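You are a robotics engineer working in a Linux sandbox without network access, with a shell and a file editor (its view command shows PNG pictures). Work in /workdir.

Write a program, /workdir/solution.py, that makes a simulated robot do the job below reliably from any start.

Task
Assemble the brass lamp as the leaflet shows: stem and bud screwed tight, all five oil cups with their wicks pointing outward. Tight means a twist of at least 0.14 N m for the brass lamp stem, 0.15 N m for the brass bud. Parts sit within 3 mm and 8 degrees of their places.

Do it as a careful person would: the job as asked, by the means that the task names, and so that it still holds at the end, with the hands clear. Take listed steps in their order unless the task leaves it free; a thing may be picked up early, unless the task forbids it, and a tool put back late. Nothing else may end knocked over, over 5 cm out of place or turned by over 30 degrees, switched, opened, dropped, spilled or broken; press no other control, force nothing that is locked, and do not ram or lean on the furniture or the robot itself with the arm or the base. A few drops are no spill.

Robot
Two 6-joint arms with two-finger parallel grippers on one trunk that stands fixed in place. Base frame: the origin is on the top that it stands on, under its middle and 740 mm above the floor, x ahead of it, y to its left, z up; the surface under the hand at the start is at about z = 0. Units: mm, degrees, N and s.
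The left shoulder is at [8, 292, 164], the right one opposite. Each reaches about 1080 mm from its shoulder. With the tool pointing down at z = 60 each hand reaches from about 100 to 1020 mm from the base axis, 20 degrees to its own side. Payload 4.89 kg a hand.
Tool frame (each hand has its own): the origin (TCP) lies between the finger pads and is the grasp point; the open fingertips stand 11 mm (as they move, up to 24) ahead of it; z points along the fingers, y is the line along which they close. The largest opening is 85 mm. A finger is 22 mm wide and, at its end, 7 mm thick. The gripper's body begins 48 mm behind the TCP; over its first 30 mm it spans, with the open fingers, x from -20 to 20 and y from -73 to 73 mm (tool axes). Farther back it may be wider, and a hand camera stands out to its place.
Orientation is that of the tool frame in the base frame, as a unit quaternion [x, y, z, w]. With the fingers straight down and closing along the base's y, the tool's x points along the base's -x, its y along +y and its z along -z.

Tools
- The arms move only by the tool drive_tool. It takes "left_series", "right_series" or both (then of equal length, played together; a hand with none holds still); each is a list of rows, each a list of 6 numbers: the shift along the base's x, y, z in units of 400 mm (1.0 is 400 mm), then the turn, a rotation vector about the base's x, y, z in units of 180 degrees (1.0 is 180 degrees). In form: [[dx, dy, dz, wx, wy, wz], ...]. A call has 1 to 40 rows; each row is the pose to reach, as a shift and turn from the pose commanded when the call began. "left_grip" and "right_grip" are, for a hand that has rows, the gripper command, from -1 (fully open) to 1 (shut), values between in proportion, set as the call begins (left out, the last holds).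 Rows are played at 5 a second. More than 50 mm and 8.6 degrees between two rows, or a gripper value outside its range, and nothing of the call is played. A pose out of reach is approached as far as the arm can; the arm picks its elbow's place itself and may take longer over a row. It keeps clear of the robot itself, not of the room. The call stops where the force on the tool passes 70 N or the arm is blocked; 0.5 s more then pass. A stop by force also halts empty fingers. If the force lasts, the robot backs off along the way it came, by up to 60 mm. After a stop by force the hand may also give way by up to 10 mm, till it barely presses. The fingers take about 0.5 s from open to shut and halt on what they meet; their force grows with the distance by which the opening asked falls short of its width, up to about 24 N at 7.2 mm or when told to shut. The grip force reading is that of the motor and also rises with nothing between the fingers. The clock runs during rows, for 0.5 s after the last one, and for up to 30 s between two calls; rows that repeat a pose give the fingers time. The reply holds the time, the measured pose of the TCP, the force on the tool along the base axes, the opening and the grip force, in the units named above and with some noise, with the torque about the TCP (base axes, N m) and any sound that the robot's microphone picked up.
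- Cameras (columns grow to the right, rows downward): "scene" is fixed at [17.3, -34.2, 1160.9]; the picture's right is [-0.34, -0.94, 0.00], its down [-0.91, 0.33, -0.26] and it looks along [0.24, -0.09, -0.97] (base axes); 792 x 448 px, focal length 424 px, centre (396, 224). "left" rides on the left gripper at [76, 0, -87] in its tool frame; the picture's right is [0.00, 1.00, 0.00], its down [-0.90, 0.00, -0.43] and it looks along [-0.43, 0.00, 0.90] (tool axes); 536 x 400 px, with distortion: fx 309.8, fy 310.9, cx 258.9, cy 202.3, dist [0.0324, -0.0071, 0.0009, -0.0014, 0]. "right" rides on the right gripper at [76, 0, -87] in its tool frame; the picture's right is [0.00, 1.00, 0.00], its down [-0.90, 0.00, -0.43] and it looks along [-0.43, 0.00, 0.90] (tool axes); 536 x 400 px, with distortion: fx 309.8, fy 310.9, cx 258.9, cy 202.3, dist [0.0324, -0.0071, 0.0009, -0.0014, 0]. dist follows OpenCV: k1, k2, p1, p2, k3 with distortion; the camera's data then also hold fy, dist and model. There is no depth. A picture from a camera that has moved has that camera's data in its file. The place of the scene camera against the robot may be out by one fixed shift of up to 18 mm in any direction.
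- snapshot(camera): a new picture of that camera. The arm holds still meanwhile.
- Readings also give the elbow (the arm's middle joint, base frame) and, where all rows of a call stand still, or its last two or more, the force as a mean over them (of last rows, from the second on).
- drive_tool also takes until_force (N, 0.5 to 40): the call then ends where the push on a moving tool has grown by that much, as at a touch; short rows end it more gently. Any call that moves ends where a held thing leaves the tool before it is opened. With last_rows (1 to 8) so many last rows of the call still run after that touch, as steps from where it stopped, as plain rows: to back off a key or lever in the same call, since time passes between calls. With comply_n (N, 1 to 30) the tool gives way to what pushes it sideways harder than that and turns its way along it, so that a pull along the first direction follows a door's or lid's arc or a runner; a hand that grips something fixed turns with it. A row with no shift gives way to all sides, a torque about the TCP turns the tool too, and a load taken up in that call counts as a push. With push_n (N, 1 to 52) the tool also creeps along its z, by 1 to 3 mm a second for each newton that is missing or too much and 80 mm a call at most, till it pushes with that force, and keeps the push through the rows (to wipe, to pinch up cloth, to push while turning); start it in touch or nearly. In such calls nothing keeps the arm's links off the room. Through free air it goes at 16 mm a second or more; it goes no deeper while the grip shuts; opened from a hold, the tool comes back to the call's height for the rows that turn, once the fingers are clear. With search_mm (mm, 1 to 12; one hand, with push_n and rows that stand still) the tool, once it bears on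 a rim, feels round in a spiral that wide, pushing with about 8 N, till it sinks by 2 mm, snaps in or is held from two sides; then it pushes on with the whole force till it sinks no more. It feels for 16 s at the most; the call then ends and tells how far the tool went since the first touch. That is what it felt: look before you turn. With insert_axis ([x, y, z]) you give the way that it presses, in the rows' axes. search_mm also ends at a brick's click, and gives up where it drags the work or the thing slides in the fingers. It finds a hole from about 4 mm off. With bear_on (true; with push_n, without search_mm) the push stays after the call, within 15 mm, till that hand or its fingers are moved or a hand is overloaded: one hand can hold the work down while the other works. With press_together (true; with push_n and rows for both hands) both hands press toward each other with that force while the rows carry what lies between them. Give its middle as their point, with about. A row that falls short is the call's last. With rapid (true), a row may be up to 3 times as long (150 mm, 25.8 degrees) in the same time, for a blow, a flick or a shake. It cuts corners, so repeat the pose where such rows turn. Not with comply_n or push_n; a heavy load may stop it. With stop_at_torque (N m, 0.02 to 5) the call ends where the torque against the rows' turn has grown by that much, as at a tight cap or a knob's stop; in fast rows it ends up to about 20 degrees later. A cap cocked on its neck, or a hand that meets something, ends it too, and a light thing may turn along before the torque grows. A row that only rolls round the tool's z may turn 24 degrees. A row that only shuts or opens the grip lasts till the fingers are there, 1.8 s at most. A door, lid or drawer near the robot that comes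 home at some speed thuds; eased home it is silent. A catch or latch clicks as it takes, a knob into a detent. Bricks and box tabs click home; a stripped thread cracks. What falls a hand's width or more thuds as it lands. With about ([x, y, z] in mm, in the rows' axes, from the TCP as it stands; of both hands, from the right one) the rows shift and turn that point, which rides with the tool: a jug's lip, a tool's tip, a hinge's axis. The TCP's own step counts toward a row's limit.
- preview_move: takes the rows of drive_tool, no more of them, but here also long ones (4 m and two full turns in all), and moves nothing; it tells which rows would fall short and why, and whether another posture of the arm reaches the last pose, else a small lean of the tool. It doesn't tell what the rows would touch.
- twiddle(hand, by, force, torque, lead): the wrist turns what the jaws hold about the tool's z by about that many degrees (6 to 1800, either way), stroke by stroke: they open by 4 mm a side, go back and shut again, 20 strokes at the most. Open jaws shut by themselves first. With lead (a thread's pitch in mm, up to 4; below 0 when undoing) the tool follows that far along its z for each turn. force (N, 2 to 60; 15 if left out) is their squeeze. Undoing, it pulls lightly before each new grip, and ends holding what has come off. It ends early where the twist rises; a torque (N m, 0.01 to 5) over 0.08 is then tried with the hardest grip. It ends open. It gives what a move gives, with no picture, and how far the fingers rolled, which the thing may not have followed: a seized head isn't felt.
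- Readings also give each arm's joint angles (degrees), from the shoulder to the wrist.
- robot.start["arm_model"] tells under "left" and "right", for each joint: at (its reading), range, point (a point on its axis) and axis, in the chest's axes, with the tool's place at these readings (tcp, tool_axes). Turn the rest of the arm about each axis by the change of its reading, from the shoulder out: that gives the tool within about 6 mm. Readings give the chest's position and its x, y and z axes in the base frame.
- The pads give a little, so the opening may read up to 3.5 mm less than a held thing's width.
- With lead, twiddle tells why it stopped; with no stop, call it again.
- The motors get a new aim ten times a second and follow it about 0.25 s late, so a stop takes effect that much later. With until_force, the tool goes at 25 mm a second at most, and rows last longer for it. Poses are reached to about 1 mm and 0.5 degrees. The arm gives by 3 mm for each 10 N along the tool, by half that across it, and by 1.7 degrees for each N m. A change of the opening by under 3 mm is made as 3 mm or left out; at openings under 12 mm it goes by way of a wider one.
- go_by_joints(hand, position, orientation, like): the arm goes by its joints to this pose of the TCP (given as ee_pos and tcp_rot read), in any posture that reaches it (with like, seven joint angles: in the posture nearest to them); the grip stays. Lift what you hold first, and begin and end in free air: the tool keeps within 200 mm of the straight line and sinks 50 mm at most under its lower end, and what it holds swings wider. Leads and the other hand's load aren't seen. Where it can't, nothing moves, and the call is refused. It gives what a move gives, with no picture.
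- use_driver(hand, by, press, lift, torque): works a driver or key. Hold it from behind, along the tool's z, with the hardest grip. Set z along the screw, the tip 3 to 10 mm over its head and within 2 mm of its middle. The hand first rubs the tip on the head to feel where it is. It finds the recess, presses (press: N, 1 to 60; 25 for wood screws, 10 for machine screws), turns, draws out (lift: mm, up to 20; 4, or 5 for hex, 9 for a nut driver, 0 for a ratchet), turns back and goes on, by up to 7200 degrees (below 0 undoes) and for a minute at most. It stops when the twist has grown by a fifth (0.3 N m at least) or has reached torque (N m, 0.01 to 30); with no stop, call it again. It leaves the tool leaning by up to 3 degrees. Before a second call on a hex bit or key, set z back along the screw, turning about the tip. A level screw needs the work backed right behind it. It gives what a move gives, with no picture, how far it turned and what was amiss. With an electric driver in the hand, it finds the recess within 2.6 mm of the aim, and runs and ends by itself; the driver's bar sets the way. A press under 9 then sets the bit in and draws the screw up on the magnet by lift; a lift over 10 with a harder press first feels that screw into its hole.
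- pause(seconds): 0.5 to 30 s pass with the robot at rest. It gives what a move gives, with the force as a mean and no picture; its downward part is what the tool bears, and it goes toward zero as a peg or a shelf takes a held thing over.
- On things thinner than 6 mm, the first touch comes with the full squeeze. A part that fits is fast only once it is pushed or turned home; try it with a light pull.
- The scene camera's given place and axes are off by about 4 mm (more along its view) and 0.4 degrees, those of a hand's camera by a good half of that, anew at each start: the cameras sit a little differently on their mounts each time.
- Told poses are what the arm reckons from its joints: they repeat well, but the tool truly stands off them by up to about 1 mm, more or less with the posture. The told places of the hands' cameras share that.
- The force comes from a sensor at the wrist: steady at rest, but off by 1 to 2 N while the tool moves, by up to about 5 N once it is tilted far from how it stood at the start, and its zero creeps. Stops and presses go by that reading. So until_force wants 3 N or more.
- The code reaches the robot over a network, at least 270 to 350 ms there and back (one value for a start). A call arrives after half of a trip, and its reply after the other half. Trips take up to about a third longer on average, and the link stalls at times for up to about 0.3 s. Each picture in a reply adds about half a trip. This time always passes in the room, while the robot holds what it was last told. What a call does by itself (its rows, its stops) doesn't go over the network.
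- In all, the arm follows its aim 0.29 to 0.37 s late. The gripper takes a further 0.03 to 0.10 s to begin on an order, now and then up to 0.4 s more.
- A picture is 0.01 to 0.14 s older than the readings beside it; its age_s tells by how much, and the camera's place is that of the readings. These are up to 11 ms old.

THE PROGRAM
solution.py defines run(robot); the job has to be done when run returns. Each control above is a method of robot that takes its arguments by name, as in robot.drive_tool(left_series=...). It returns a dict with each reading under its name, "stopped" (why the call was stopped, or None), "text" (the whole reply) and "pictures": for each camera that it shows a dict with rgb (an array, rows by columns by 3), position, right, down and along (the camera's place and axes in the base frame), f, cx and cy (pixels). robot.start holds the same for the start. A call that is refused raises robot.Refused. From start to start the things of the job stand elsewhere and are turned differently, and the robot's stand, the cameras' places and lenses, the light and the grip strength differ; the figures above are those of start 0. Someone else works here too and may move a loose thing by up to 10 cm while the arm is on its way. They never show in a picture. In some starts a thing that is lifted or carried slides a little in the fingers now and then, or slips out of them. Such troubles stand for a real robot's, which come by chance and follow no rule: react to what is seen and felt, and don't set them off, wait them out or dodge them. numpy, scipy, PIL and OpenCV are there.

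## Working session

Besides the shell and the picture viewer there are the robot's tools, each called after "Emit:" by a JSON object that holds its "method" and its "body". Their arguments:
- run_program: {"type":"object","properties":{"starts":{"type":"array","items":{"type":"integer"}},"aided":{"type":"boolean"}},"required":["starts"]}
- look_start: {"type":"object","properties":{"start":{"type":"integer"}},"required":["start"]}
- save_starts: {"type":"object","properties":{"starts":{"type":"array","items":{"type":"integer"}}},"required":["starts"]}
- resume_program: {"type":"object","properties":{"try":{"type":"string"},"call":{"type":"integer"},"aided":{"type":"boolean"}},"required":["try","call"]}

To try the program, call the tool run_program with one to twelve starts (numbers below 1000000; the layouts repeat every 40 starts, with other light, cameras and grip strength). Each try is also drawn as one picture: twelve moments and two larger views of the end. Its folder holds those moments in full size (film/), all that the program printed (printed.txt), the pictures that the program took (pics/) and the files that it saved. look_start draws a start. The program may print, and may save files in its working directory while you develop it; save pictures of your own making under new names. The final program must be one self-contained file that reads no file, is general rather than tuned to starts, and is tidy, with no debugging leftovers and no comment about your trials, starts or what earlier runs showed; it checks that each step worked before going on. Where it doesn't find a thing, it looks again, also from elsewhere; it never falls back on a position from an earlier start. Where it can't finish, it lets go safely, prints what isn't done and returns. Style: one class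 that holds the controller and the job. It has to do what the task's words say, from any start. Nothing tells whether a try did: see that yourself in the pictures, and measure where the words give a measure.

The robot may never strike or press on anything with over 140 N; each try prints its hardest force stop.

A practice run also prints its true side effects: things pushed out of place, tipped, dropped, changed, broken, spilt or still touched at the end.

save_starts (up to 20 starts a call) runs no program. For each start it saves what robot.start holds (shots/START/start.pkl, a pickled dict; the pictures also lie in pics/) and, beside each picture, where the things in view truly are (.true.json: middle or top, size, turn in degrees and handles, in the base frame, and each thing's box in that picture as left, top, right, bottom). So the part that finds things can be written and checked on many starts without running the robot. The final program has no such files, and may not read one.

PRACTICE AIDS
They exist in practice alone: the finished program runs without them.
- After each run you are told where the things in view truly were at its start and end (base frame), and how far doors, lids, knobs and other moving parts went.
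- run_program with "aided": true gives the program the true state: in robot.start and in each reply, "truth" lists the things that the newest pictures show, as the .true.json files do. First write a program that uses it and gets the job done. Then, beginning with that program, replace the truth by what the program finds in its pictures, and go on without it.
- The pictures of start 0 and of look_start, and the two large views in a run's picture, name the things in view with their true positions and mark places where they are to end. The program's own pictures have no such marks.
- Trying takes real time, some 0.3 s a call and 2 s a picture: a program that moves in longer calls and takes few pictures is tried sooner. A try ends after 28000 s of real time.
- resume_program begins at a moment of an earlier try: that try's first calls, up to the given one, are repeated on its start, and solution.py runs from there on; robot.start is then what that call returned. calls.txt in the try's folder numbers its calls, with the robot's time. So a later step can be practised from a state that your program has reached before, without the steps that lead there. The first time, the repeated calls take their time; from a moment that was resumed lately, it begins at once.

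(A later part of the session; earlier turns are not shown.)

```bash
cd /workdir && ls -la . src dev && wc -l src/*.py dev/*.py && cat src/a_geometry.py src/b_shapes.py
```

```text
.:
total 76
drwxr-xr-x  8 agent agent  4096 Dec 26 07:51 .
drwxr-xr-x 22 root  root   4096 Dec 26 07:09 ..
drwxr-xr-x  2 agent agent  4096 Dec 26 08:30 dev
-rw-r--r--  1 agent agent  1146 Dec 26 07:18 ov.py
drwxr-xr-x  2 agent agent  4096 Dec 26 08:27 pics
drwxr-xr-x 18 agent agent  4096 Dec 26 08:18 runs
drwxr-xr-x 42 agent agent  4096 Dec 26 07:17 shots
-rw-r--r--  1 agent agent 36780 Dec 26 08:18 solution.py
drwxr-xr-x  2 agent agent  4096 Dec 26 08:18 src
drwxr-xr-x  3 agent agent  4096 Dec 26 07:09 start0

dev:
total 172
drwxr-xr-x 2 agent agent  4096 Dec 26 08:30 .
drwxr-xr-x 8 agent agent  4096 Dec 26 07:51 ..
-rw-r--r-- 1 agent agent  1236 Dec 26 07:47 an1.py
-rw-r--r-- 1 agent agent  2248 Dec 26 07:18 base.py
-rw-r--r-- 1 agent agent   241 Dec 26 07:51 build.py
-rw-r--r-- 1 agent agent  5117 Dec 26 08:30 bundle.py
-rw-r--r-- 1 agent agent  1821 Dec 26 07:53 c1.py
-rw-r--r-- 1 agent agent  6295 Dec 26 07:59 c2.py
-rw-r--r-- 1 agent agent   689 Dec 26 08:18 c3.py
-rw-r--r-- 1 agent agent  2090 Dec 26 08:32 cams.pkl
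-rw-r--r-- 1 agent agent   245 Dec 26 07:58 data.py
-rw-r--r-- 1 agent agent  1020 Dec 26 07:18 e1.py
-rw-r--r-- 1 agent agent  1583 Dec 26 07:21 e2.py
-rw-r--r-- 1 agent agent  1335 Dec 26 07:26 e3.py
-rw-r--r-- 1 agent agent  1549 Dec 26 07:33 e4.py
-rw-r--r-- 1 agent agent  2208 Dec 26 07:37 e5.py
-rw-r--r-- 1 agent agent  2261 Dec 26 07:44 e6.py
-rw-r--r-- 1 agent agent  1484 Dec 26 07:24 geo.py
-rw-r--r-- 1 agent agent  1941 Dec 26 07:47 kin.py
-rw-r--r-- 1 agent agent 68352 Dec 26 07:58 layouts.pkl
-rw-r--r-- 1 agent agent  2873 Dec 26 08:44 lib.py
-rw-r--r-- 1 agent agent   911 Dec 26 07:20 mont.py
-rw-r--r-- 1 agent agent  4978 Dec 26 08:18 old_shapes.py
-rw-r--r-- 1 agent agent  2369 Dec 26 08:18 truth.py

src:
total 60
drwxr-xr-x 2 agent agent  4096 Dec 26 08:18 .
drwxr-xr-x 8 agent agent  4096 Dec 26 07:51 ..
-rw-r--r-- 1 agent agent  8119 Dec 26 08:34 a_geometry.py
-rw-r--r-- 1 agent agent  6758 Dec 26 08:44 b_shapes.py
-rw-r--r-- 1 agent agent 21152 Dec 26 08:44 c_vision.py
-rw-r--r-- 1 agent agent 10685 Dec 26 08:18 d_motion.py
  195 src/a_geometry.py
  129 src/b_shapes.py
  380 src/c_vision.py
  199 src/d_motion.py
   19 dev/an1.py
   43 dev/base.py
    5 dev/build.py
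   87 dev/bundle.py
   39 dev/c1.py
  103 dev/c2.py
   11 dev/c3.py
    6 dev/data.py
   26 dev/e1.py
   37 dev/e2.py
   32 dev/e3.py
   34 dev/e4.py
   47 dev/e5.py
   46 dev/e6.py
   25 dev/geo.py
   33 dev/kin.py
   45 dev/lib.py
   16 dev/mont.py
   95 dev/old_shapes.py
   33 dev/truth.py
 1685 total
"""Assembles the brass lamp: stem, bracket, bud and five oil cups.

Poses are 4x4 matrices in the base frame; lengths are in mm and angles in degrees.
"""
import functools
import itertools
from types import SimpleNamespace

import cv2
import numpy as np
from scipy import ndimage, sparse
from scipy.spatial.transform import Rotation

X, Y, Z = np.eye(3)
HANDS = ("left", "right")
OTHER = {"left": "right", "right": "left"}


# ---------------------------------------------------------------- poses

def shift(*offset):
    pose = np.eye(4)
    pose[:3, 3] = np.hstack(offset)
    return pose


def turn(axis, angle=1.0):
    pose = np.eye(4)
    pose[:3, :3] = cv2.Rodrigues(np.radians(angle) * np.asarray(axis, float))[0]
    return pose


def invert(pose):
    return np.linalg.inv(pose)


def carry(pose, points):
    """Points moved by a pose, or by each of a stack of poses."""
    points = np.asarray(points, float)
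    if pose.ndim == 2:
        return points @ pose[:3, :3].T + pose[:3, 3]
    return points @ pose[:, :3, :3].transpose(0, 2, 1) + pose[:, None, :3, 3]


def length(vectors):
    return np.sqrt((np.asarray(vectors, float) ** 2).sum(-1))


def unit(vectors):
    return vectors / np.maximum(length(vectors), 1e-9)[..., None]


def rotation_between(start, end):
    """The rotation vector, in base axes, that turns one pose into another."""
    return Rotation.from_matrix(end[:3, :3] @ start[:3, :3].T).as_rotvec(degrees=True)


def heading(vector):
    return np.degrees(np.arctan2(vector[1], vector[0]))


def level(angle):
    return np.array([np.cos(np.radians(angle)), np.sin(np.radians(angle)), 0.0])


def wrap(angle, period=360.0):
    return (angle + period / 2) % period - period / 2


def lean(pose):
    """The angle between a pose's z and the vertical."""
    return np.degrees(np.arccos(np.clip(pose[2, 2], -1, 1)))


def blend(start, end, share):
    """The pose part of the way along the straight move between two poses."""
    pose = turn(rotation_between(start, end), share) @ start
    pose[:3, 3] = start[:3, 3] + share * (end[:3, 3] - start[:3, 3])
    return pose


DOWN = np.diag([-1.0, 1.0, -1.0, 1.0])


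# ---------------------------------------------------------------- the arms

UPPER_ARM, FOREARM, WRIST, TOOL = 425.0, 392.0, 100.0, 242.0
SHOULDER_OFFSET, FOREARM_OFFSET, WRIST_OFFSET = 138.0, 7.0, 134.0
JOINT_RANGE = np.array([[-165, 165], [-90, 107], [14, 158], [-60, 268], [15, 165], [-170, 170]])


def arm_points(arm, joints):
    """The joints' places and the tool's pose for each row of six joint angles."""
    swing, shoulder, elbow, pitch, yaw, roll = np.radians(np.atleast_2d(joints)).T[:, :, None]
    ahead = np.cos(swing) * X + arm.side * np.sin(swing) * Y
    aside = arm.side * np.cross(Z, ahead)
    slope = shoulder + elbow - pitch
    wrist_axis = np.cos(slope) * ahead - np.sin(slope) * Z
    tool_z = np.cos(yaw) * aside - np.sin(yaw) * (np.sin(slope) * ahead + np.cos(slope) * Z)
    tool_x = -np.cos(roll) * wrist_axis - arm.side * np.sin(roll) * np.cross(tool_z, wrist_axis)
    upper = UPPER_ARM * (np.sin(shoulder) * ahead + np.cos(shoulder) * Z)
    fore = FOREARM * (np.sin(shoulder + elbow) * ahead + np.cos(shoulder + elbow) * Z)
    at = SimpleNamespace(aside=aside, wrist_axis=wrist_axis, tool_z=tool_z)
    at.base = arm.base + 0 * ahead
    at.shoulder = at.base + SHOULDER_OFFSET * aside
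    at.upper_end = at.shoulder + upper
    at.elbow = at.base + upper + FOREARM_OFFSET * aside
    at.fore_end = at.elbow + fore
    at.wrist = at.base + upper + fore + WRIST_OFFSET * aside
    at.flange = at.wrist + WRIST * wrist_axis
    at.tool = np.tile(np.eye(4), (len(ahead), 1, 1))
    at.tool[:, :3] = np.stack([tool_x, np.cross(tool_z, tool_x), tool_z, at.flange + TOOL * tool_z], -1)
    return at


def arm_joints(arm, tools):
    """The joint angles, elbow up, for each tool pose, and whether the arm reaches it."""
    tools = np.asarray(tools).reshape(-1, 4, 4)
    tool_x, tool_z = tools[:, :3, 0], tools[:, :3, 2]
    flange = tools[:, :3, 3] - TOOL * tool_z - arm.base
    radius = length(flange[:, :2])
    swing = arm.side * np.arctan2(flange[:, 1], flange[:, 0]) - np.arcsin(np.minimum(WRIST_OFFSET / radius, 1))
    ahead = np.cos(swing)[:, None] * X + arm.side * np.sin(swing)[:, None] * Y
    yaw = np.arccos(np.clip((tool_z * arm.side * np.cross(Z, ahead)).sum(1), -1, 1))
    slope = np.arctan2(-(tool_z * ahead).sum(1), -tool_z[:, 2])
    wrist_axis = np.cos(slope)[:, None] * ahead - np.sin(slope)[:, None] * Z
    wrist = flange - WRIST * wrist_axis
    out, up = (wrist * ahead).sum(1), wrist[:, 2]
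    bend = (out ** 2 + up ** 2 - UPPER_ARM ** 2 - FOREARM ** 2) / (2 * UPPER_ARM * FOREARM)
    elbow = np.arccos(np.clip(bend, -1, 1))
    shoulder = np.arctan2(out, up) - np.arctan2(FOREARM * np.sin(elbow), UPPER_ARM + FOREARM * np.cos(elbow))
    roll = arm.side * np.arctan2(-(np.cross(wrist_axis, tool_x) * tool_z).sum(1), -(wrist_axis * tool_x).sum(1))
    joints = np.degrees(np.stack([swing, shoulder, elbow, shoulder + elbow - slope, yaw, roll], 1))
    joints[:, 0] = wrap(joints[:, 0])
    within = ((joints > JOINT_RANGE[:, 0]) & (joints < JOINT_RANGE[:, 1])).all(1)
    return joints, within & (radius > WRIST_OFFSET + 25)


def arm_links(at):
    """The links as capsules (end, end, radius), from the base out to the gripper's body."""
    return [(at.base - 170 * Z, at.base - 130 * Z, 74), (at.base - 100 * Z, at.base + 20 * Z, 60),
            (at.base + 38 * at.aside, at.shoulder + 20 * at.aside, 60), (at.shoulder, at.upper_end, 50),
            (at.elbow + 20 * at.aside, at.upper_end + 9 * at.aside, 55), (at.elbow, at.fore_end, 40),
            (at.fore_end - 20 * at.aside, at.wrist, 42), (at.wrist - 20 * at.wrist_axis, at.flange, 42),
            (at.flange - 20 * at.tool_z, at.flange + (TOOL - 100) * at.tool_z, 42)]


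def capsule_distance(points, start, end, radius):
    line = end - start
    share = np.clip(((points - start) * line).sum(-1) / (line * line).sum(-1), 0, 1)
    return length(points - start - share[..., None] * line) - radius


def box_distance(points, low, high):
    beyond = np.maximum(np.asarray(low) - points, points - np.asarray(high))
    return length(np.maximum(beyond, 0)) + np.minimum(beyond.max(-1), 0)


MAST = [(np.array([0.0, 0, 0]), np.array([0.0, 0, 60]), 48),
        (np.array([-90.0, 0, 120]), np.array([30.0, 0, 125]), 28),
        (np.array([-15.0, 0, 125]), np.array([-140.0, 0, 1000]), 22),
        (np.array([-140.0, 0, 1050]), np.array([30.0, 0, 1100]), 90)]


# ---------------------------------------------------------------- the gripper

FULL_OPENING = 85.0


def fingertip(opening):
    """How far the fingertips stand ahead of the TCP."""
    return np.interp(opening, [0, 26, 42, 60, 72, 85], [24.0, 23.6, 22.1, 18.6, 15.3, 10.9])


def finger_blocks(opening):
    """The corners of convex blocks that make up the two fingers, in the tool frame."""
    tip, half = fingertip(opening), opening / 2
    sections = [(tip, 7, half, half + 7), (tip - 4, 11, half, half + 7), (tip - 8, 11, half, half + 10),
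                (tip - 24, 11, half, half + 14), (tip - 38, 14, half, half + 22),
                (tip - 48, 19, half + 2, half + 31), (-62, 20, 14, 63 + 0.12 * opening)]
    rings = [[(sx * x, y, z) for sx in (-1, 1) for y in (inner, outer)] for z, x, inner, outer in sections]
    return [np.array(near + far) * (1, side, 1) for side in (-1, 1) for near, far in zip(rings, rings[1:])]


def gripper_points(opening):
    """Points on the fingers, the body and the camera, in the tool frame."""
    points = []
    for block in finger_blocks(opening):
        for ring in (block[:4], (block[:4] + block[4:]) / 2):
            points += [ring, (ring[:2] + ring[2:]) / 2]
    points.append([(x, y, z) for x in (-20, 0, 20) for y in (-28, -14, 0, 14, 28) for z in (-48,)])
    points.append([(x, y, -80) for x in (-20, 20) for y in (-70, -45, 45, 70)])
    points.append([(x, y, z) for x, z in ((52, -92), (76, -80), (100, -69), (112, -95), (90, -125), (60, -135))
                   for y in (-24, 0, 24)])
    return np.vstack(points)
# ---------------------------------------------------------------- the shapes of things
# A part's z runs up its axis from its lowest point; a cup's spout and one arm of the bracket point along x.

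BRASS, WOOD, WHITE = 0.53, 0.2, 0.0
SOCKET_CIRCLE = 68.0
BOARD_SIZE, BOARD_TOP = (280, 240), 20.0
LEAFLET_SIZE, LEAFLET_DEPTH = (326, 420), 193.0
LEAFLET_FACE = turn(Y, -54) @ shift(LEAFLET_SIZE[0] / 2, 0, 0)
PROFILES = {
    "foot": [(0, 0), (74, 0), (74, 4.4), (73, 6.4), (71, 7.6), (66, 8), (64.5, 10.3), (61, 13), (50, 19.4), (34, 22.5), (32, 27),
             (19, 32.5), (19, 36), (4, 36), (4, 46), (3, 47), (0, 47)],
    "stem": [(0, 0), (16, 0), (16, 5), (12, 9.2), (12, 14), (8, 19), (8, 26.3), (13, 30.2), (8, 34.5), (9, 42.5), (14.7, 49.5),
             (14.7, 73.5), (9.4, 77.8), (14, 81.4), (14, 85), (4.9, 85), (4.9, 109.8), (4, 110.4), (4, 119.2), (3, 120.8),
             (0, 120.8)],
    "hub": [(5.3, 13), (5.3, 0), (15, 0), (15, 10), (14.8, 24.3), (14.1, 26), (5.3, 26), (5.3, 13)],
    "socket": [(0, 3), (2.8, 3.4), (8.4, 8.3), (8.4, 20), (4.2, 20), (4.2, 9), (0, 9)],
    "arm": [(13, 0, 6.1), (26, 0, 8.7), (42, 0, 4.5), (53, 0, 5.9), (61.3, 0, 12)],
    "bud": [(0, 0), (12, 0), (12, 3.1), (8.8, 6.3), (8.9, 9.1), (13.2, 15), (13.1, 25.6), (8.4, 34.4), (3.8, 40), (1.2, 45.6),
            (0, 45.6)],
    "cup": [(0, 0), (3, 0), (3.9, 1), (3.9, 11.2), (8, 11.2), (16.2, 14.5), (20, 18.7), (21.1, 29.2), (19.4, 29.2),
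            (18.4, 20.3), (12, 16), (0, 15)],
    "spout": [(0, 9), (8, 6.8), (16, 4.3), (24, 1.4), (32, 0)],
    "wick": [(-7.9, 3.8, 17.9), (11.2, -0.1, 20.2), (31.1, 0, 32.4)],
    "peg": [(0, 0), (3.5, 0), (3.5, 12), (0, 12)],
}
RADII = {"arm": 2.75, "wick": 1.65}


def resample(path, step):
    path = np.asarray(path, float)
    pieces = [np.linspace(a, b, max(int(np.ceil(length(b - a) / step)), 1), endpoint=False) for a, b in zip(path, path[1:])]
    return np.vstack(pieces + [path[-1:]])


def lathe(profile, swell=lambda radius, height, angle: 0):
    """A surface of revolution, as rings of points."""
    radius, height = resample(profile, 4).T[:, :, None]
    angle = np.linspace(-np.pi, np.pi, 4 * int(radius.max() ** 0.5 * 3.4), endpoint=False)
    radius = radius + swell(radius, height, angle)
    return np.stack(np.broadcast_arrays(radius * np.cos(angle), radius * np.sin(angle), height), -1)


def rod(path, radius):
    """A round rod along a path, as rings of points."""
    path = resample(path, 3)
    across = unit(np.cross(Y, np.gradient(path, axis=0)))
    angle = np.linspace(0, 2 * np.pi, 16, endpoint=False)[:, None]
    rings = path[:, None] + radius * (np.cos(angle) * across[:, None] + np.sin(angle) * Y)
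    return np.concatenate([0 * rings[:1] + path[0], rings, 0 * rings[:1] + path[-1]])


def slab(width, depth, thickness):
    outline = resample(np.array([(1, -1), (1, 1), (-1, 1), (-1, -1), (1, -1)]) * (width / 2, depth / 2), 8)[:-1]
    return np.array([np.insert(outline * scale, 2, z, axis=1) for scale, z in ((0, 0), (1, 0), (1, thickness), (0, thickness))])


def spout(radius, height, angle):
    return np.interp(np.degrees(np.abs(angle)), *np.transpose(PROFILES["spout"])) \
        * np.clip((height - 19) / 10.2, 0, 1) * np.clip((radius - 12) / 6, 0, 1)


def mesh_edges(rings, colour):
    """Each edge of a mesh as a row: middle, direction, the normals of its two faces, colour."""
    beside = np.roll(rings, -1, 1)
    normals = unit(np.cross(beside[:-1] - rings[1:], beside[1:] - rings[:-1]))
    groups = [(rings[1:-1], beside[1:-1], normals[:-1], normals[1:]), (rings[:-1], rings[1:], np.roll(normals, 1, 1), normals)]
    return np.vstack([np.concatenate([(a + b) / 2, b - a, first, second, 0 * a[..., :1] + colour], -1).reshape(-1, 13)
                      for a, b, first, second in groups])


def mesh_skin(rings, step):
    """Points that cover a mesh."""
    rings = np.concatenate([rings, rings[:, :1]], 1)
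    around = int(length(np.diff(rings, axis=1)).max() / step + 1) * (rings.shape[1] - 1)
    bands = np.vstack([np.linspace(a, b, int(length(b - a).max() / step) + 2) for a, b in zip(rings, rings[1:])])
    return ndimage.zoom(bands, (1, around / rings.shape[1], 1), order=1).reshape(-1, 3)


def make_shape(meshes, step, spin):
    """Edges, surface points and a distance table of a thing that looks alike after a turn by spin."""
    skin = np.vstack([mesh_skin(rings, step) for rings, _ in meshes])
    edges = np.vstack([mesh_edges(rings, colour) for rings, colour in meshes])
    cell, corner = 1.4 * step, skin.min(0) - 30
    solid = np.zeros(np.ceil((skin.max(0) + 30 - corner) / cell).astype(int), bool)
    solid[tuple(np.round((skin - corner) / cell).astype(int).T)] = True
    solid = ndimage.binary_fill_holes(solid)
    table = np.where(solid, 1 - ndimage.distance_transform_edt(solid), ndimage.distance_transform_edt(~solid)) * cell
    middle = np.array([0, 0, skin[:, 2].max() / 2])
    return SimpleNamespace(
        skin=skin, step=step, edges=edges, table=table.astype(np.float32), cell=cell, corner=corner, spin=spin,
        middle=middle, size=length(skin - middle).max(), colour=meshes[0][1],
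        points=skin[np.unique(np.round(skin / 4).astype(int) @ (1, 1 << 12, 1 << 24), return_index=True)[1]])


def meshes_of(kind):
    if kind == "cup":
        return [(lathe(PROFILES["cup"], spout), BRASS), (rod(PROFILES["wick"], RADII["wick"]), WHITE)]
    if kind == "bracket":
        arm = [rod(PROFILES["arm"], RADII["arm"]), lathe(PROFILES["socket"]) + SOCKET_CIRCLE * X]
        return [(lathe(PROFILES["hub"]), BRASS)] + [(carry(turn(Z, 72 * k), rings), BRASS) for k in range(5) for rings in arm]
    if kind == "board":
        return [(slab(*BOARD_SIZE, BOARD_TOP), WOOD)]
    if kind == "leaflet":
        return [(carry(LEAFLET_FACE, slab(*LEAFLET_SIZE, 1)), WHITE)]
    return [(lathe(PROFILES[kind]), WOOD if kind == "peg" else BRASS)]


@functools.cache
def shape_of(kind):
    step = {"foot": 1.0, "bracket": 0.7, "board": 1.5, "leaflet": 3.0}.get(kind, 0.6)
    return make_shape(meshes_of(kind), step, {"cup": 360, "bracket": 72}.get(kind, 0))


def make_thing(kind, pose):
    return SimpleNamespace(kind=kind, pose=pose, shape=shape_of(kind))


def middle_of(thing):
    return carry(thing.pose, thing.shape.middle)


def thing_distance(thing, points):
    """The distance from points to a thing's surface; below zero inside it."""
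    shape = thing.shape
    cells = (carry(invert(thing.pose), points) - shape.corner) / shape.cell
    nearest = np.clip(cells, 0, np.array(shape.table.shape) - 1)
    distance = shape.table[tuple(np.moveaxis(np.round(nearest).astype(int), -1, 0))]
    beyond = length(cells - nearest) * shape.cell
    return np.where(beyond > 0, np.hypot(distance, beyond), distance)
```

```bash
cd /workdir && cat src/c_vision.py
```

```text
# ---------------------------------------------------------------- pictures

FAR = 1e4


def camera_pose(picture):
    pose = shift(picture["position"])
    pose[:3, :3] = Rotation.from_matrix(np.stack([picture[axis] for axis in ("right", "down", "along")], 1)).as_matrix()
    return pose


def grown(image, pixels):
    return cv2.dilate(image.astype(np.uint8) if image.dtype == bool else image, np.ones((2 * pixels + 1,) * 2, np.uint8))


def make_view(picture, pose, slack):
    """A picture without lens distortion and colour cast; its camera's pose may be out by the slack."""
    lens = np.array([[picture["f"], 0, picture["cx"]], [0, picture.get("fy", picture["f"]), picture["cy"]], [0, 0, 1]])
    rgb = cv2.undistort(np.asarray(picture["rgb"], np.float32), lens, np.array(picture.get("dist", [0.0] * 5)))
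    rgb = cv2.GaussianBlur(rgb, (0, 0), 0.6) + 4
    greys = rgb[(rgb.min(2) > 0.78 * rgb.max(2)) & (rgb.min(2) > 50) & (rgb.max(2) < 235)]
    glare = (rgb[..., 0] > 245) & (rgb[..., 1] > 235)
    if len(greys):
        rgb /= np.median(greys / greys.mean(1, keepdims=True), 0)
    yellow = (rgb[..., 1] - rgb[..., 2]) / (rgb[..., 0] + 8)
    hidden = np.ones(yellow.shape, np.uint8)
    hidden[9:-9, 12:-12] = 0
    return SimpleNamespace(pose=pose, slack=slack, lens=lens, rgb=rgb, yellow=yellow, hidden=hidden, maps=[],
                           brassy=grown((yellow > 0.33) | glare, 2), nearest=np.full(yellow.shape, FAR, np.float32))


def altered(record, **changes):
    return SimpleNamespace(**{**vars(record), **changes})


def project(view, points):
    """The pixels and the depths of points in a view."""
    local = carry(invert(view.pose), points)
    depth = np.maximum(local[..., 2], 1e-3)
    return np.clip(local[..., :2] / depth[..., None], -9, 9) * np.diag(view.lens)[:2] + view.lens[:2, 2], depth


def pixel_values(image, pixels, outside=0):
    index = np.round(pixels).astype(int)
    within = np.clip(index, 0, np.array(image.shape[1::-1]) - 1)
    return np.where((index == within).all(-1), image[within[..., 1], within[..., 0]], outside)


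def shows(view, points):
    """Which points a view would show, as far as it is known what stands in the way."""
    pixels, depth = project(view, points)
    return (pixel_values(view.hidden, pixels, 1) == 0) & (depth > 30) & (depth < pixel_values(view.nearest, pixels) + 2)


def hide(view, blocks):
    """Marks the pixels behind convex blocks as hidden."""
    mask = np.zeros_like(view.hidden)
    for block in blocks:
        pixels, depth = project(view, block)
        if (depth > 15).sum() > 2:
            cv2.fillConvexPoly(mask, cv2.convexHull(np.round(pixels[depth > 15]).astype(np.int32)), 1)
    view.hidden |= grown(mask, 3)


def depth_map(view, thing):
    """The depth of a thing in squares of some pixels, drawn back by one square, and the squares' size."""
    pixels, depth = project(view, carry(thing.pose, thing.shape.skin))
    square = max(1.3 * thing.shape.step * view.lens[0, 0] / max(depth.min(), 0.5 * np.median(depth), 60), 1)
    size = np.ceil(np.array(view.hidden.shape) / square).astype(int) + 1
    cells = np.round(pixels / square).astype(int)
    within = (cells[:, 0] >= 0) & (cells[:, 0] < size[1]) & (cells[:, 1] >= 0) & (cells[:, 1] < size[0])
    nearest = np.full(size.prod(), FAR, np.float32)
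    np.minimum.at(nearest, cells[within] @ (1, size[1]), depth[within].astype(np.float32))
    return grown(nearest.reshape(size), 1), square


def visible_edges(view, thing):
    """The rows of a thing's edges that show in a view, with a last column that marks those on an outline."""
    edges = thing.shape.edges
    sight = carry(invert(thing.pose), view.pose[:3, 3]) - edges[:, :3]
    first, second = (edges[:, 6:9] * sight).sum(1) > 0, (edges[:, 9:12] * sight).sum(1) > 0
    crease = first & ((edges[:, 6:9] * edges[:, 9:12]).sum(1) < 0.75)
    edges = np.column_stack([edges, first != second])[(first != second) | crease]
    points = carry(thing.pose, edges[:, :3])
    shown = shows(view, points)
    if thing.shape.colour == BRASS:
        (pixels, depth), (nearest, square) = project(view, points), depth_map(view, thing)
        shown &= depth < pixel_values(nearest, pixels / square) + 0.6
    return edges[shown]


def screened(view, known):
    """A view that knows how deep the known things lie and leaves the brass edges among them aside."""
    view = altered(view, maps=[], nearest=view.nearest.copy(), brass_known=np.zeros(view.hidden.shape, bool))
    known = [thing for thing in known if shows(view, carry(thing.pose, thing.shape.points[::7])).any()]
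    for thing in known:
        nearest, square = depth_map(view, thing)
        nearest = cv2.warpAffine(nearest, square * np.eye(2, 3), view.hidden.shape[::-1], flags=cv2.INTER_NEAREST)
        view.nearest = np.minimum(view.nearest, nearest)
        view.brass_known |= (nearest < FAR) & (thing.shape.colour != WOOD)
    lines = np.zeros_like(view.hidden)
    for thing in known:
        if thing.shape.colour == BRASS:
            edges = visible_edges(view, thing)
            ends = [project(view, carry(thing.pose, edges[:, :3] + side * edges[:, 3:6]))[0] for side in (-0.5, 0.5)]
            cv2.polylines(lines, np.round(np.stack(ends, 1)).astype(np.int32), False, 1, 3)
    view.hidden = view.hidden | lines
    return view


# ---------------------------------------------------------------- fitting edges

def clearness(contrast, fading):
    """How much an edge counts: most where the yellow fades across it as it should."""
    contrast = np.maximum(contrast - 0.5, 0)
    return contrast / (contrast + 4) * np.clip(0.55 + 8 * fading, 0.15, 1)


def seek_edges(view, thing, edges, reach):
    """Looks across each of a thing's edges for one in the picture.

    Gives the edges' places, the directions of the search, how far along them the picture's edges lie, how
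    clear those are, the edges' lengths as seen and the size of a pixel there.
    """
    points = carry(thing.pose, edges[:, :3])
    along, outward = edges[:, 3:6] @ thing.pose[:3, :3].T, (edges[:, 6:9] + edges[:, 9:12]) @ thing.pose[:3, :3].T
    across = np.cross(along, unit(points - view.pose[:3, 3]))
    lengths = length(across)
    across = unit(across) * np.where((across * outward).sum(1) < 0, -1, 1)[:, None]
    pixels = project(view, points)[0]
    tangent = unit(project(view, points + 0.1 * along)[0] - pixels)
    normal = tangent[:, ::-1] * (1, -1)
    scale = ((project(view, points + 0.1 * across)[0] - pixels) * normal).sum(1) * 10
    normal, scale = normal * np.sign(scale)[:, None], np.maximum(np.abs(scale), 1e-3)
    reach = max(reach, 1.2 / np.median(scale))
    half = int(2 * reach * np.median(scale)) + 5
    steps = np.arange(-half, half + 1) / 2
    grid = (pixels[:, None, None] + steps[:, None, None] * normal[:, None, None]
            + np.array([-1.5, 0, 1.5])[:, None] * tangent[:, None, None]).astype(np.float32)
    rgb, yellow = (cv2.remap(image, grid.reshape(len(grid), -1, 2), None, cv2.INTER_LINEAR).reshape(*grid.shape[:3], -1)
                   for image in (view.rgb, view.yellow))
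    strength = length((rgb[:, 2:] - rgb[:, :-2]).mean(2))
    askew = length(rgb[:, 1:-1, 2] - rgb[:, 1:-1, 0]) / 3
    fading = (yellow[:, :-2] - yellow[:, 2:]).mean((2, 3)) * (np.where(edges[:, 12] == WHITE, -1, 1) * edges[:, 13])[:, None]
    clear = clearness(strength - 1.5 * askew - ndimage.minimum_filter1d(strength, 11), fading)
    before, peak, after = strength[:, :-2], strength[:, 1:-1], strength[:, 2:]
    offsets = (steps[2:-2] + 0.25 * (after - before) / np.maximum(2 * peak - before - after, 1e-3)) / scale[:, None]
    clear = clear[:, 1:-1] * (peak >= before) * (peak > after) * (pixel_values(view.hidden, grid[:, 2:-2, 1], 1) == 0)
    best = np.arange(len(points)), (clear * np.exp(-(offsets / reach) ** 2)).argmax(1)
    offset, clear = np.clip(offsets[best], -2 * reach, 2 * reach), clear[best]
    return SimpleNamespace(points=points, across=across, offset=offset, lengths=lengths,
                           weight=lengths * clear / (1 + (ROBUST * offset / reach) ** 2) ** 2 / reach ** 2,
                           agreed=lengths @ (clear * np.exp(-(offset / np.maximum(0.8, 1 / scale)) ** 2)))


ROBUST = 2.5


def brass_share(thing, views):
    """How much of a part's outline is filled with brass or its glare."""
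    points = carry(thing.pose, thing.shape.points)
    filled = np.hstack([pixel_values(view.brassy, project(view, points[shows(view, points)])[0]) for view in views])
    return filled.sum() / max(len(filled), 1)


def small_move(twist, about):
    return shift(about + twist[3:]) @ turn(twist[:3]) @ shift(-about)


FREE = (30, 30, 30, 30, 30, 30)
UPRIGHT = (0.2, 0.2, 30, 30, 30, 30)


def fit(thing, views, doubt=FREE, reaches=(3, 2, 1.5, 1, 1, 1), expected=None, mount=None):
    """The thing moved so that its edges lie on those in the views, with the quality and the evidence of that fit.

    Doubt tells how far its pose may be from the expected one, as three angles and three lengths; mount, if
    given, tells the same of the camera's seat on the hand.
    """
    thing, views = make_thing(thing.kind, thing.pose), [altered(view) for view in views]
    stiffness = np.hstack([doubt, mount or [1e-3] * 6] + [[view.slack] * 3 for view in views]) ** -2.0
    moved = np.zeros(len(stiffness))
    if expected is not None:
        moved[:6] = *rotation_between(expected, thing.pose), *(middle_of(thing) - carry(expected, thing.shape.middle))
    for count, reach in enumerate(reaches):
        if count % 2 == 0:
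            shown = [visible_edges(view, thing) for view in views]
        matrix, vector, agreed, extent = np.diag(stiffness), -stiffness * moved, 0, 1e-6
        for k, (view, edges) in enumerate(zip(views, shown)):
            if len(edges):
                found = seek_edges(view, thing, edges, reach)
                slopes = np.zeros((len(edges), len(moved)))
                slopes[:, :3] = np.radians(np.cross(found.points - middle_of(thing), found.across))
                slopes[:, 3:6], slopes[:, 12 + 3 * k:15 + 3 * k] = found.across, -found.across
                slopes[:, 6:9] = np.radians(np.cross(found.across, found.points - view.pose[:3, 3])) @ view.pose[:3, :3]
                slopes[:, 9:12] = -found.across @ view.pose[:3, :3]
                matrix += slopes.T @ (slopes * found.weight[:, None])
                vector += slopes.T @ (found.weight * found.offset)
                agreed, extent = agreed + found.agreed, extent + found.lengths.sum()
        step = np.linalg.solve(matrix, vector)
        moved += step
        thing.pose = small_move(step[:6], middle_of(thing)) @ thing.pose
        for view, offset in zip(views, step[12:].reshape(-1, 3)):
            view.pose = shift(offset) @ view.pose @ small_move(step[6:12], np.zeros(3))
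    thing.quality = agreed / extent * (brass_share(thing, views) if thing.shape.colour == BRASS else 1)
    thing.evidence = (thing.quality - 0.16) * extent / len(views) - (stiffness * moved ** 2)[:6].sum() / 4
    thing.mount_error, thing.views = small_move(moved[6:12], np.zeros(3)), views
    return thing


# ---------------------------------------------------------------- recognising parts

def all_directions(count):
    height, angle = np.linspace(1, -1, count), np.arange(count) * np.pi * (3 - 5 ** 0.5)
    return np.stack([np.sqrt(1 - height ** 2) * np.cos(angle), np.sqrt(1 - height ** 2) * np.sin(angle), height], 1)


def tipped_to(direction):
    """The shortest turn that takes z into a direction."""
    return turn(unit(np.cross(Z, direction) + 1e-6 * X), np.degrees(np.arccos(np.clip(direction[2], -1, 1))))


SIGHTS = all_directions(300)
CHANCE = 0.3


@functools.cache
def attitudes(kind):
    """The ways a part may lie, each with its middle above the origin and its lowest point at height 0."""
    shape = shape_of(kind)
    count, spins = {"foot": (1, 1), "cup": (200, 24), "bracket": (400, 9)}.get(kind, (600, 1))
    poses = np.array([tipped_to(direction) @ turn(Z, shape.spin * k / spins) @ shift(-shape.middle)
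                      for direction in all_directions(count) for k in range(spins)])
    poses[:, 2, 3] = -(poses[:, 2, :3] @ shape.points.T).min(1)
    return poses


@functools.cache
def aspect(kind, sight):
    """Edges, spread evenly, that show from one of the SIGHTS, each with the length it stands for."""
    thing = make_thing(kind, np.eye(4))
    view = SimpleNamespace(pose=shift(thing.shape.middle + 220 * SIGHTS[sight]) @ tipped_to(-SIGHTS[sight]),
                           lens=np.array([[300.0, 0, 150], [0, 300, 150], [0, 0, 1]]),
                           hidden=np.zeros((300, 300)), nearest=np.full((300, 300), FAR))
    edges = visible_edges(view, thing)
    along = np.cumsum(length(np.cross(edges[:, 3:6], SIGHTS[sight])))
    share = along[-1] / 90
    return np.column_stack([edges[np.searchsorted(along, (np.arange(90) + 0.5) * share)], np.full(90, share)])


def edge_maps(view):
    """How clear the edges of a view are: as outlines that face 16 ways, and as creases that face 8 ways."""
    if not view.maps:
        colour, yellow = (np.stack([cv2.Sobel(image, cv2.CV_32F, *order, scale=1 / 8) for order in ((1, 0), (0, 1))], -1)
                          for image in (view.rgb, view.yellow))
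        normals = np.array([level(22.5 * k)[:2] for k in range(8)], np.float32)
        strength = [np.linalg.norm(colour @ normal, axis=-1) for normal in normals]
        contrast = [strength[k] - strength[k - 4] + grown(-strength[k], 2) for k in range(8)]
        view.maps += [np.where(view.hidden, CHANCE, clearness(contrast[k], side * (yellow @ normals[k]))).astype(np.float32)
                      for side in (-1, 1, 0) for k in range(8)]
    return view.maps


def match(view, kind, poses, shifts, cell):
    """The evidence in a view for each pose of a part under each of the shifts, to within about a cell."""
    middles = carry(poses, [shape_of(kind).middle])[:, 0]
    sights = np.einsum("hji,hj->hi", poses[:, :3, :3], view.pose[:3, 3] - middles)
    edges = np.array([aspect(kind, sight) for sight in (sights @ SIGHTS.T).argmax(1)])
    along, outward = edges[..., 3:6], edges[..., 6:9] + edges[..., 9:12]
    pixels, ahead, beside = (project(view, carry(poses, edges[..., :3] + 0.1 * offset))[0] for offset in (0, along, outward))
    normal = (ahead - pixels)[..., ::-1] * (1, -1)
    normal *= np.where((((beside - pixels) * normal).sum(-1) > 0) == (edges[..., 12] != WHITE), 1, -1)[..., None]
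    facing = np.round(np.arctan2(normal[..., 1], normal[..., 0]) * 8 / np.pi).astype(int) % 16
    facing = np.where(edges[..., 13] > 0, facing, 16 + facing % 8)
    centre, depth = project(view, middles.mean(0))
    pitch = max(cell * view.lens[0, 0] / depth, 1.5)
    offsets, moves = (np.clip(np.round((places - centre) / pitch), -70, 70).astype(int)
                      for places in (pixels, project(view, middles.mean(0) + shifts)[0]))
    half = np.abs(offsets).max() + np.abs(moves).max()
    side = 2 * half + 1
    to_picture = np.column_stack([pitch * np.eye(2), centre - half * pitch])
    blocked = view.nearest < depth - shape_of(kind).size
    lattice = np.array([cv2.warpAffine(np.where(blocked, 0, (grown(image, int(0.55 * pitch)) + grown(image, int(1.1 * pitch))) / 2 - CHANCE),
                                       to_picture, (side, side), flags=cv2.INTER_NEAREST | cv2.WARP_INVERSE_MAP)
                        for image in edge_maps(view)]).ravel()
    used, column = np.unique(facing * side ** 2 + (offsets + half) @ (1, side), return_inverse=True)
    moves, move_of = np.unique(moves @ (1, side), return_inverse=True)
    picks = sparse.csr_matrix((edges[..., 14].astype(np.float32).ravel(), column.ravel(), np.arange(len(poses) + 1) * 90))
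    return (picks @ lattice[used[:, None] + moves])[:, move_of]


def search(kind, views, poses, shifts, cell, tries, doubt=FREE, expected=None):
    """The best fit that comes of the most promising among the poses and shifts."""
    shape = shape_of(kind)
    scores = sum(match(view, kind, poses, shifts, cell) for view in views)
    poses = poses.copy()
    poses[:, :3, 3] += shifts[scores.argmax(1)]
    poses = poses[np.argsort(-scores.max(1))]
    marks = carry(poses, [shape.middle + 25 * offset for offset in (Z, -Z, X * (shape.spin > 0))])
    fits = [] if expected is None else [fit(make_thing(kind, expected), views, doubt)]
    while len(fits) < tries and len(poses):
        fits.append(fit(make_thing(kind, poses[0]), views, doubt, cell * np.array([1.6, 1.3, 1, 0.8, 0.6, 0.5]), expected))
        apart = length(marks - marks[0]).max(1) > 3 * cell
        poses, marks = poses[apart], marks[apart]
    fits.sort(key=lambda thing: -thing.evidence)
    DBG[:] = [round(f.evidence) for f in fits]
    return max([fit(thing, views, doubt, expected=expected) for thing in fits[:3]] + fits[:1], key=lambda thing: thing.evidence)


DBG = []


def grid(*axes):
    return np.stack(np.meshgrid(*axes, indexing="ij"), -1).reshape(-1, len(axes))


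def recognise(kind, views, spot, span, floors):
    """The best fit of a part that lies anyhow within a span of a spot, with its lowest point between two heights."""
    cell = max(shape_of(kind).size / 16, 2.0)
    sideways, half = np.arange(-span, span + cell / 2, cell), np.ptp(floors) / 2
    shifts = grid(sideways, sideways, np.linspace(-half, half, int(half / cell * 1.4) + 2))
    best = search(kind, views, shift(spot[:2], np.mean(floors)) @ attitudes(kind), shifts, cell, 10)
    if lean(best.pose) < 4:
        standing = invert(tipped_to(best.pose[:3, 2])) @ shift(-middle_of(best)) @ best.pose
        standing = fit(make_thing(kind, shift(middle_of(best)) @ standing), views, UPRIGHT, (1.5, 1, 1, 1))
        if standing.evidence > 0.85 * best.evidence:
            return standing
    return best


def track(thing, views, doubt):
    """The best fit of a part that is about where it was; doubt is three angles and three lengths."""
    twists = np.random.default_rng(0).normal(size=(1500, 6)) * doubt * np.linspace(0, 1.3, 1500)[:, None] ** 0.5
    poses = np.array([small_move(twist, middle_of(thing)) @ thing.pose for twist in twists])
    cell = max(thing.shape.size / 30, 1.5)
    shifts = grid(*[np.array([-2, -1, 0, 1, 2]) * min(cell, spread / 2) for spread in doubt[3:]])
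    return search(thing.kind, views, poses, shifts, cell, 7, doubt, thing.pose)


# ---------------------------------------------------------------- looking the table over

def find_flat(kind, views, count):
    """The boards or the leaflet: where their outline runs between their own colour and another."""
    if kind == "board":
        images = [np.clip(1.5 - np.abs(view.yellow - WOOD) / 0.08, 0, 1) for view in views]
        frame, sizes, yaws = shift(0, 0, BOARD_TOP), BOARD_SIZE, np.arange(0, 180, 7.5)
    else:
        images = [2.5 * np.log(view.rgb[..., 2] + 10) * (view.yellow < 0.1) for view in views]
        frame, sizes, yaws = LEAFLET_FACE, LEAFLET_SIZE, np.arange(-30, 31, 5)
    square = resample([(1, -1), (1, 1), (-1, 1), (-1, -1), (1, -1)], 0.3)[:-1]
    rings = carry(frame, np.insert([square * (np.array(sizes) / 2 + margin) for margin in (-16, 16)], 2, 0, axis=2))
    poses = np.array([shift(x, y, 0) @ turn(Z, yaw) for x, y, yaw in grid(np.arange(100, 700, 20), np.arange(-640, 650, 20), yaws)])
    inner, outer = carry(poses, rings[0]), carry(poses, rings[1])
    contrast, seen = 0, 0.5
    for view, image in zip(views, images):
        inside, outside = (pixel_values(np.where(view.hidden | (image == 0) * (kind != "board"), np.nan, image), project(view, points)[0], np.nan)
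                           for points in (inner, outer))
        contrast, seen = contrast + np.nan_to_num(np.clip(inside - outside, -1, 1)), seen + np.isfinite(inside - outside)
    scores, found = (contrast / seen).mean(1), []
    while len(found) < count and scores.max() > 0.2:
        pose = poses[scores.argmax()]
        DBG.append(round(scores.max(), 2))
        found.append(fit(make_thing(kind, pose), views, (0.1, 0.1, 9, 30, 30, 0.3), (20, 20, 14, 14, 9, 9, 5, 5, 3, 3)))
        scores[length(poses[:, :3, 3] - pose[:3, 3]) < 220] = 0
    return found


def brass_spots(views):
    """The places on the table where several views show brass that nothing known explains, the largest first."""
    axes = np.arange(-150, 800, 6), np.arange(-800, 800, 6), np.array([10, 20, 30, 42])
    cells, yes, no = grid(*axes), 0, 0
    for view in views:
        pixels = project(view, cells)[0]
        seen = shows(view, cells) & (pixel_values(grown(view.brass_known, 5), pixels) == 0)
        yes = yes + (seen & (pixel_values(grown(view.yellow > 0.36, 1), pixels) > 0))
        no = no + (seen & (pixel_values(view.brassy, pixels) == 0))
    filled = ((yes >= 2) & (no <= yes / 4)).reshape(*map(len, axes))
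    labels, count = ndimage.label(ndimage.binary_dilation(filled, np.ones((3, 3, 7))))
    members = sorted((cells[((labels == label) & filled).ravel()] for label in range(1, count + 1)), key=len, reverse=True)
    return [(points.mean(0), len(points)) for points in members if len(points) >= 5]
```

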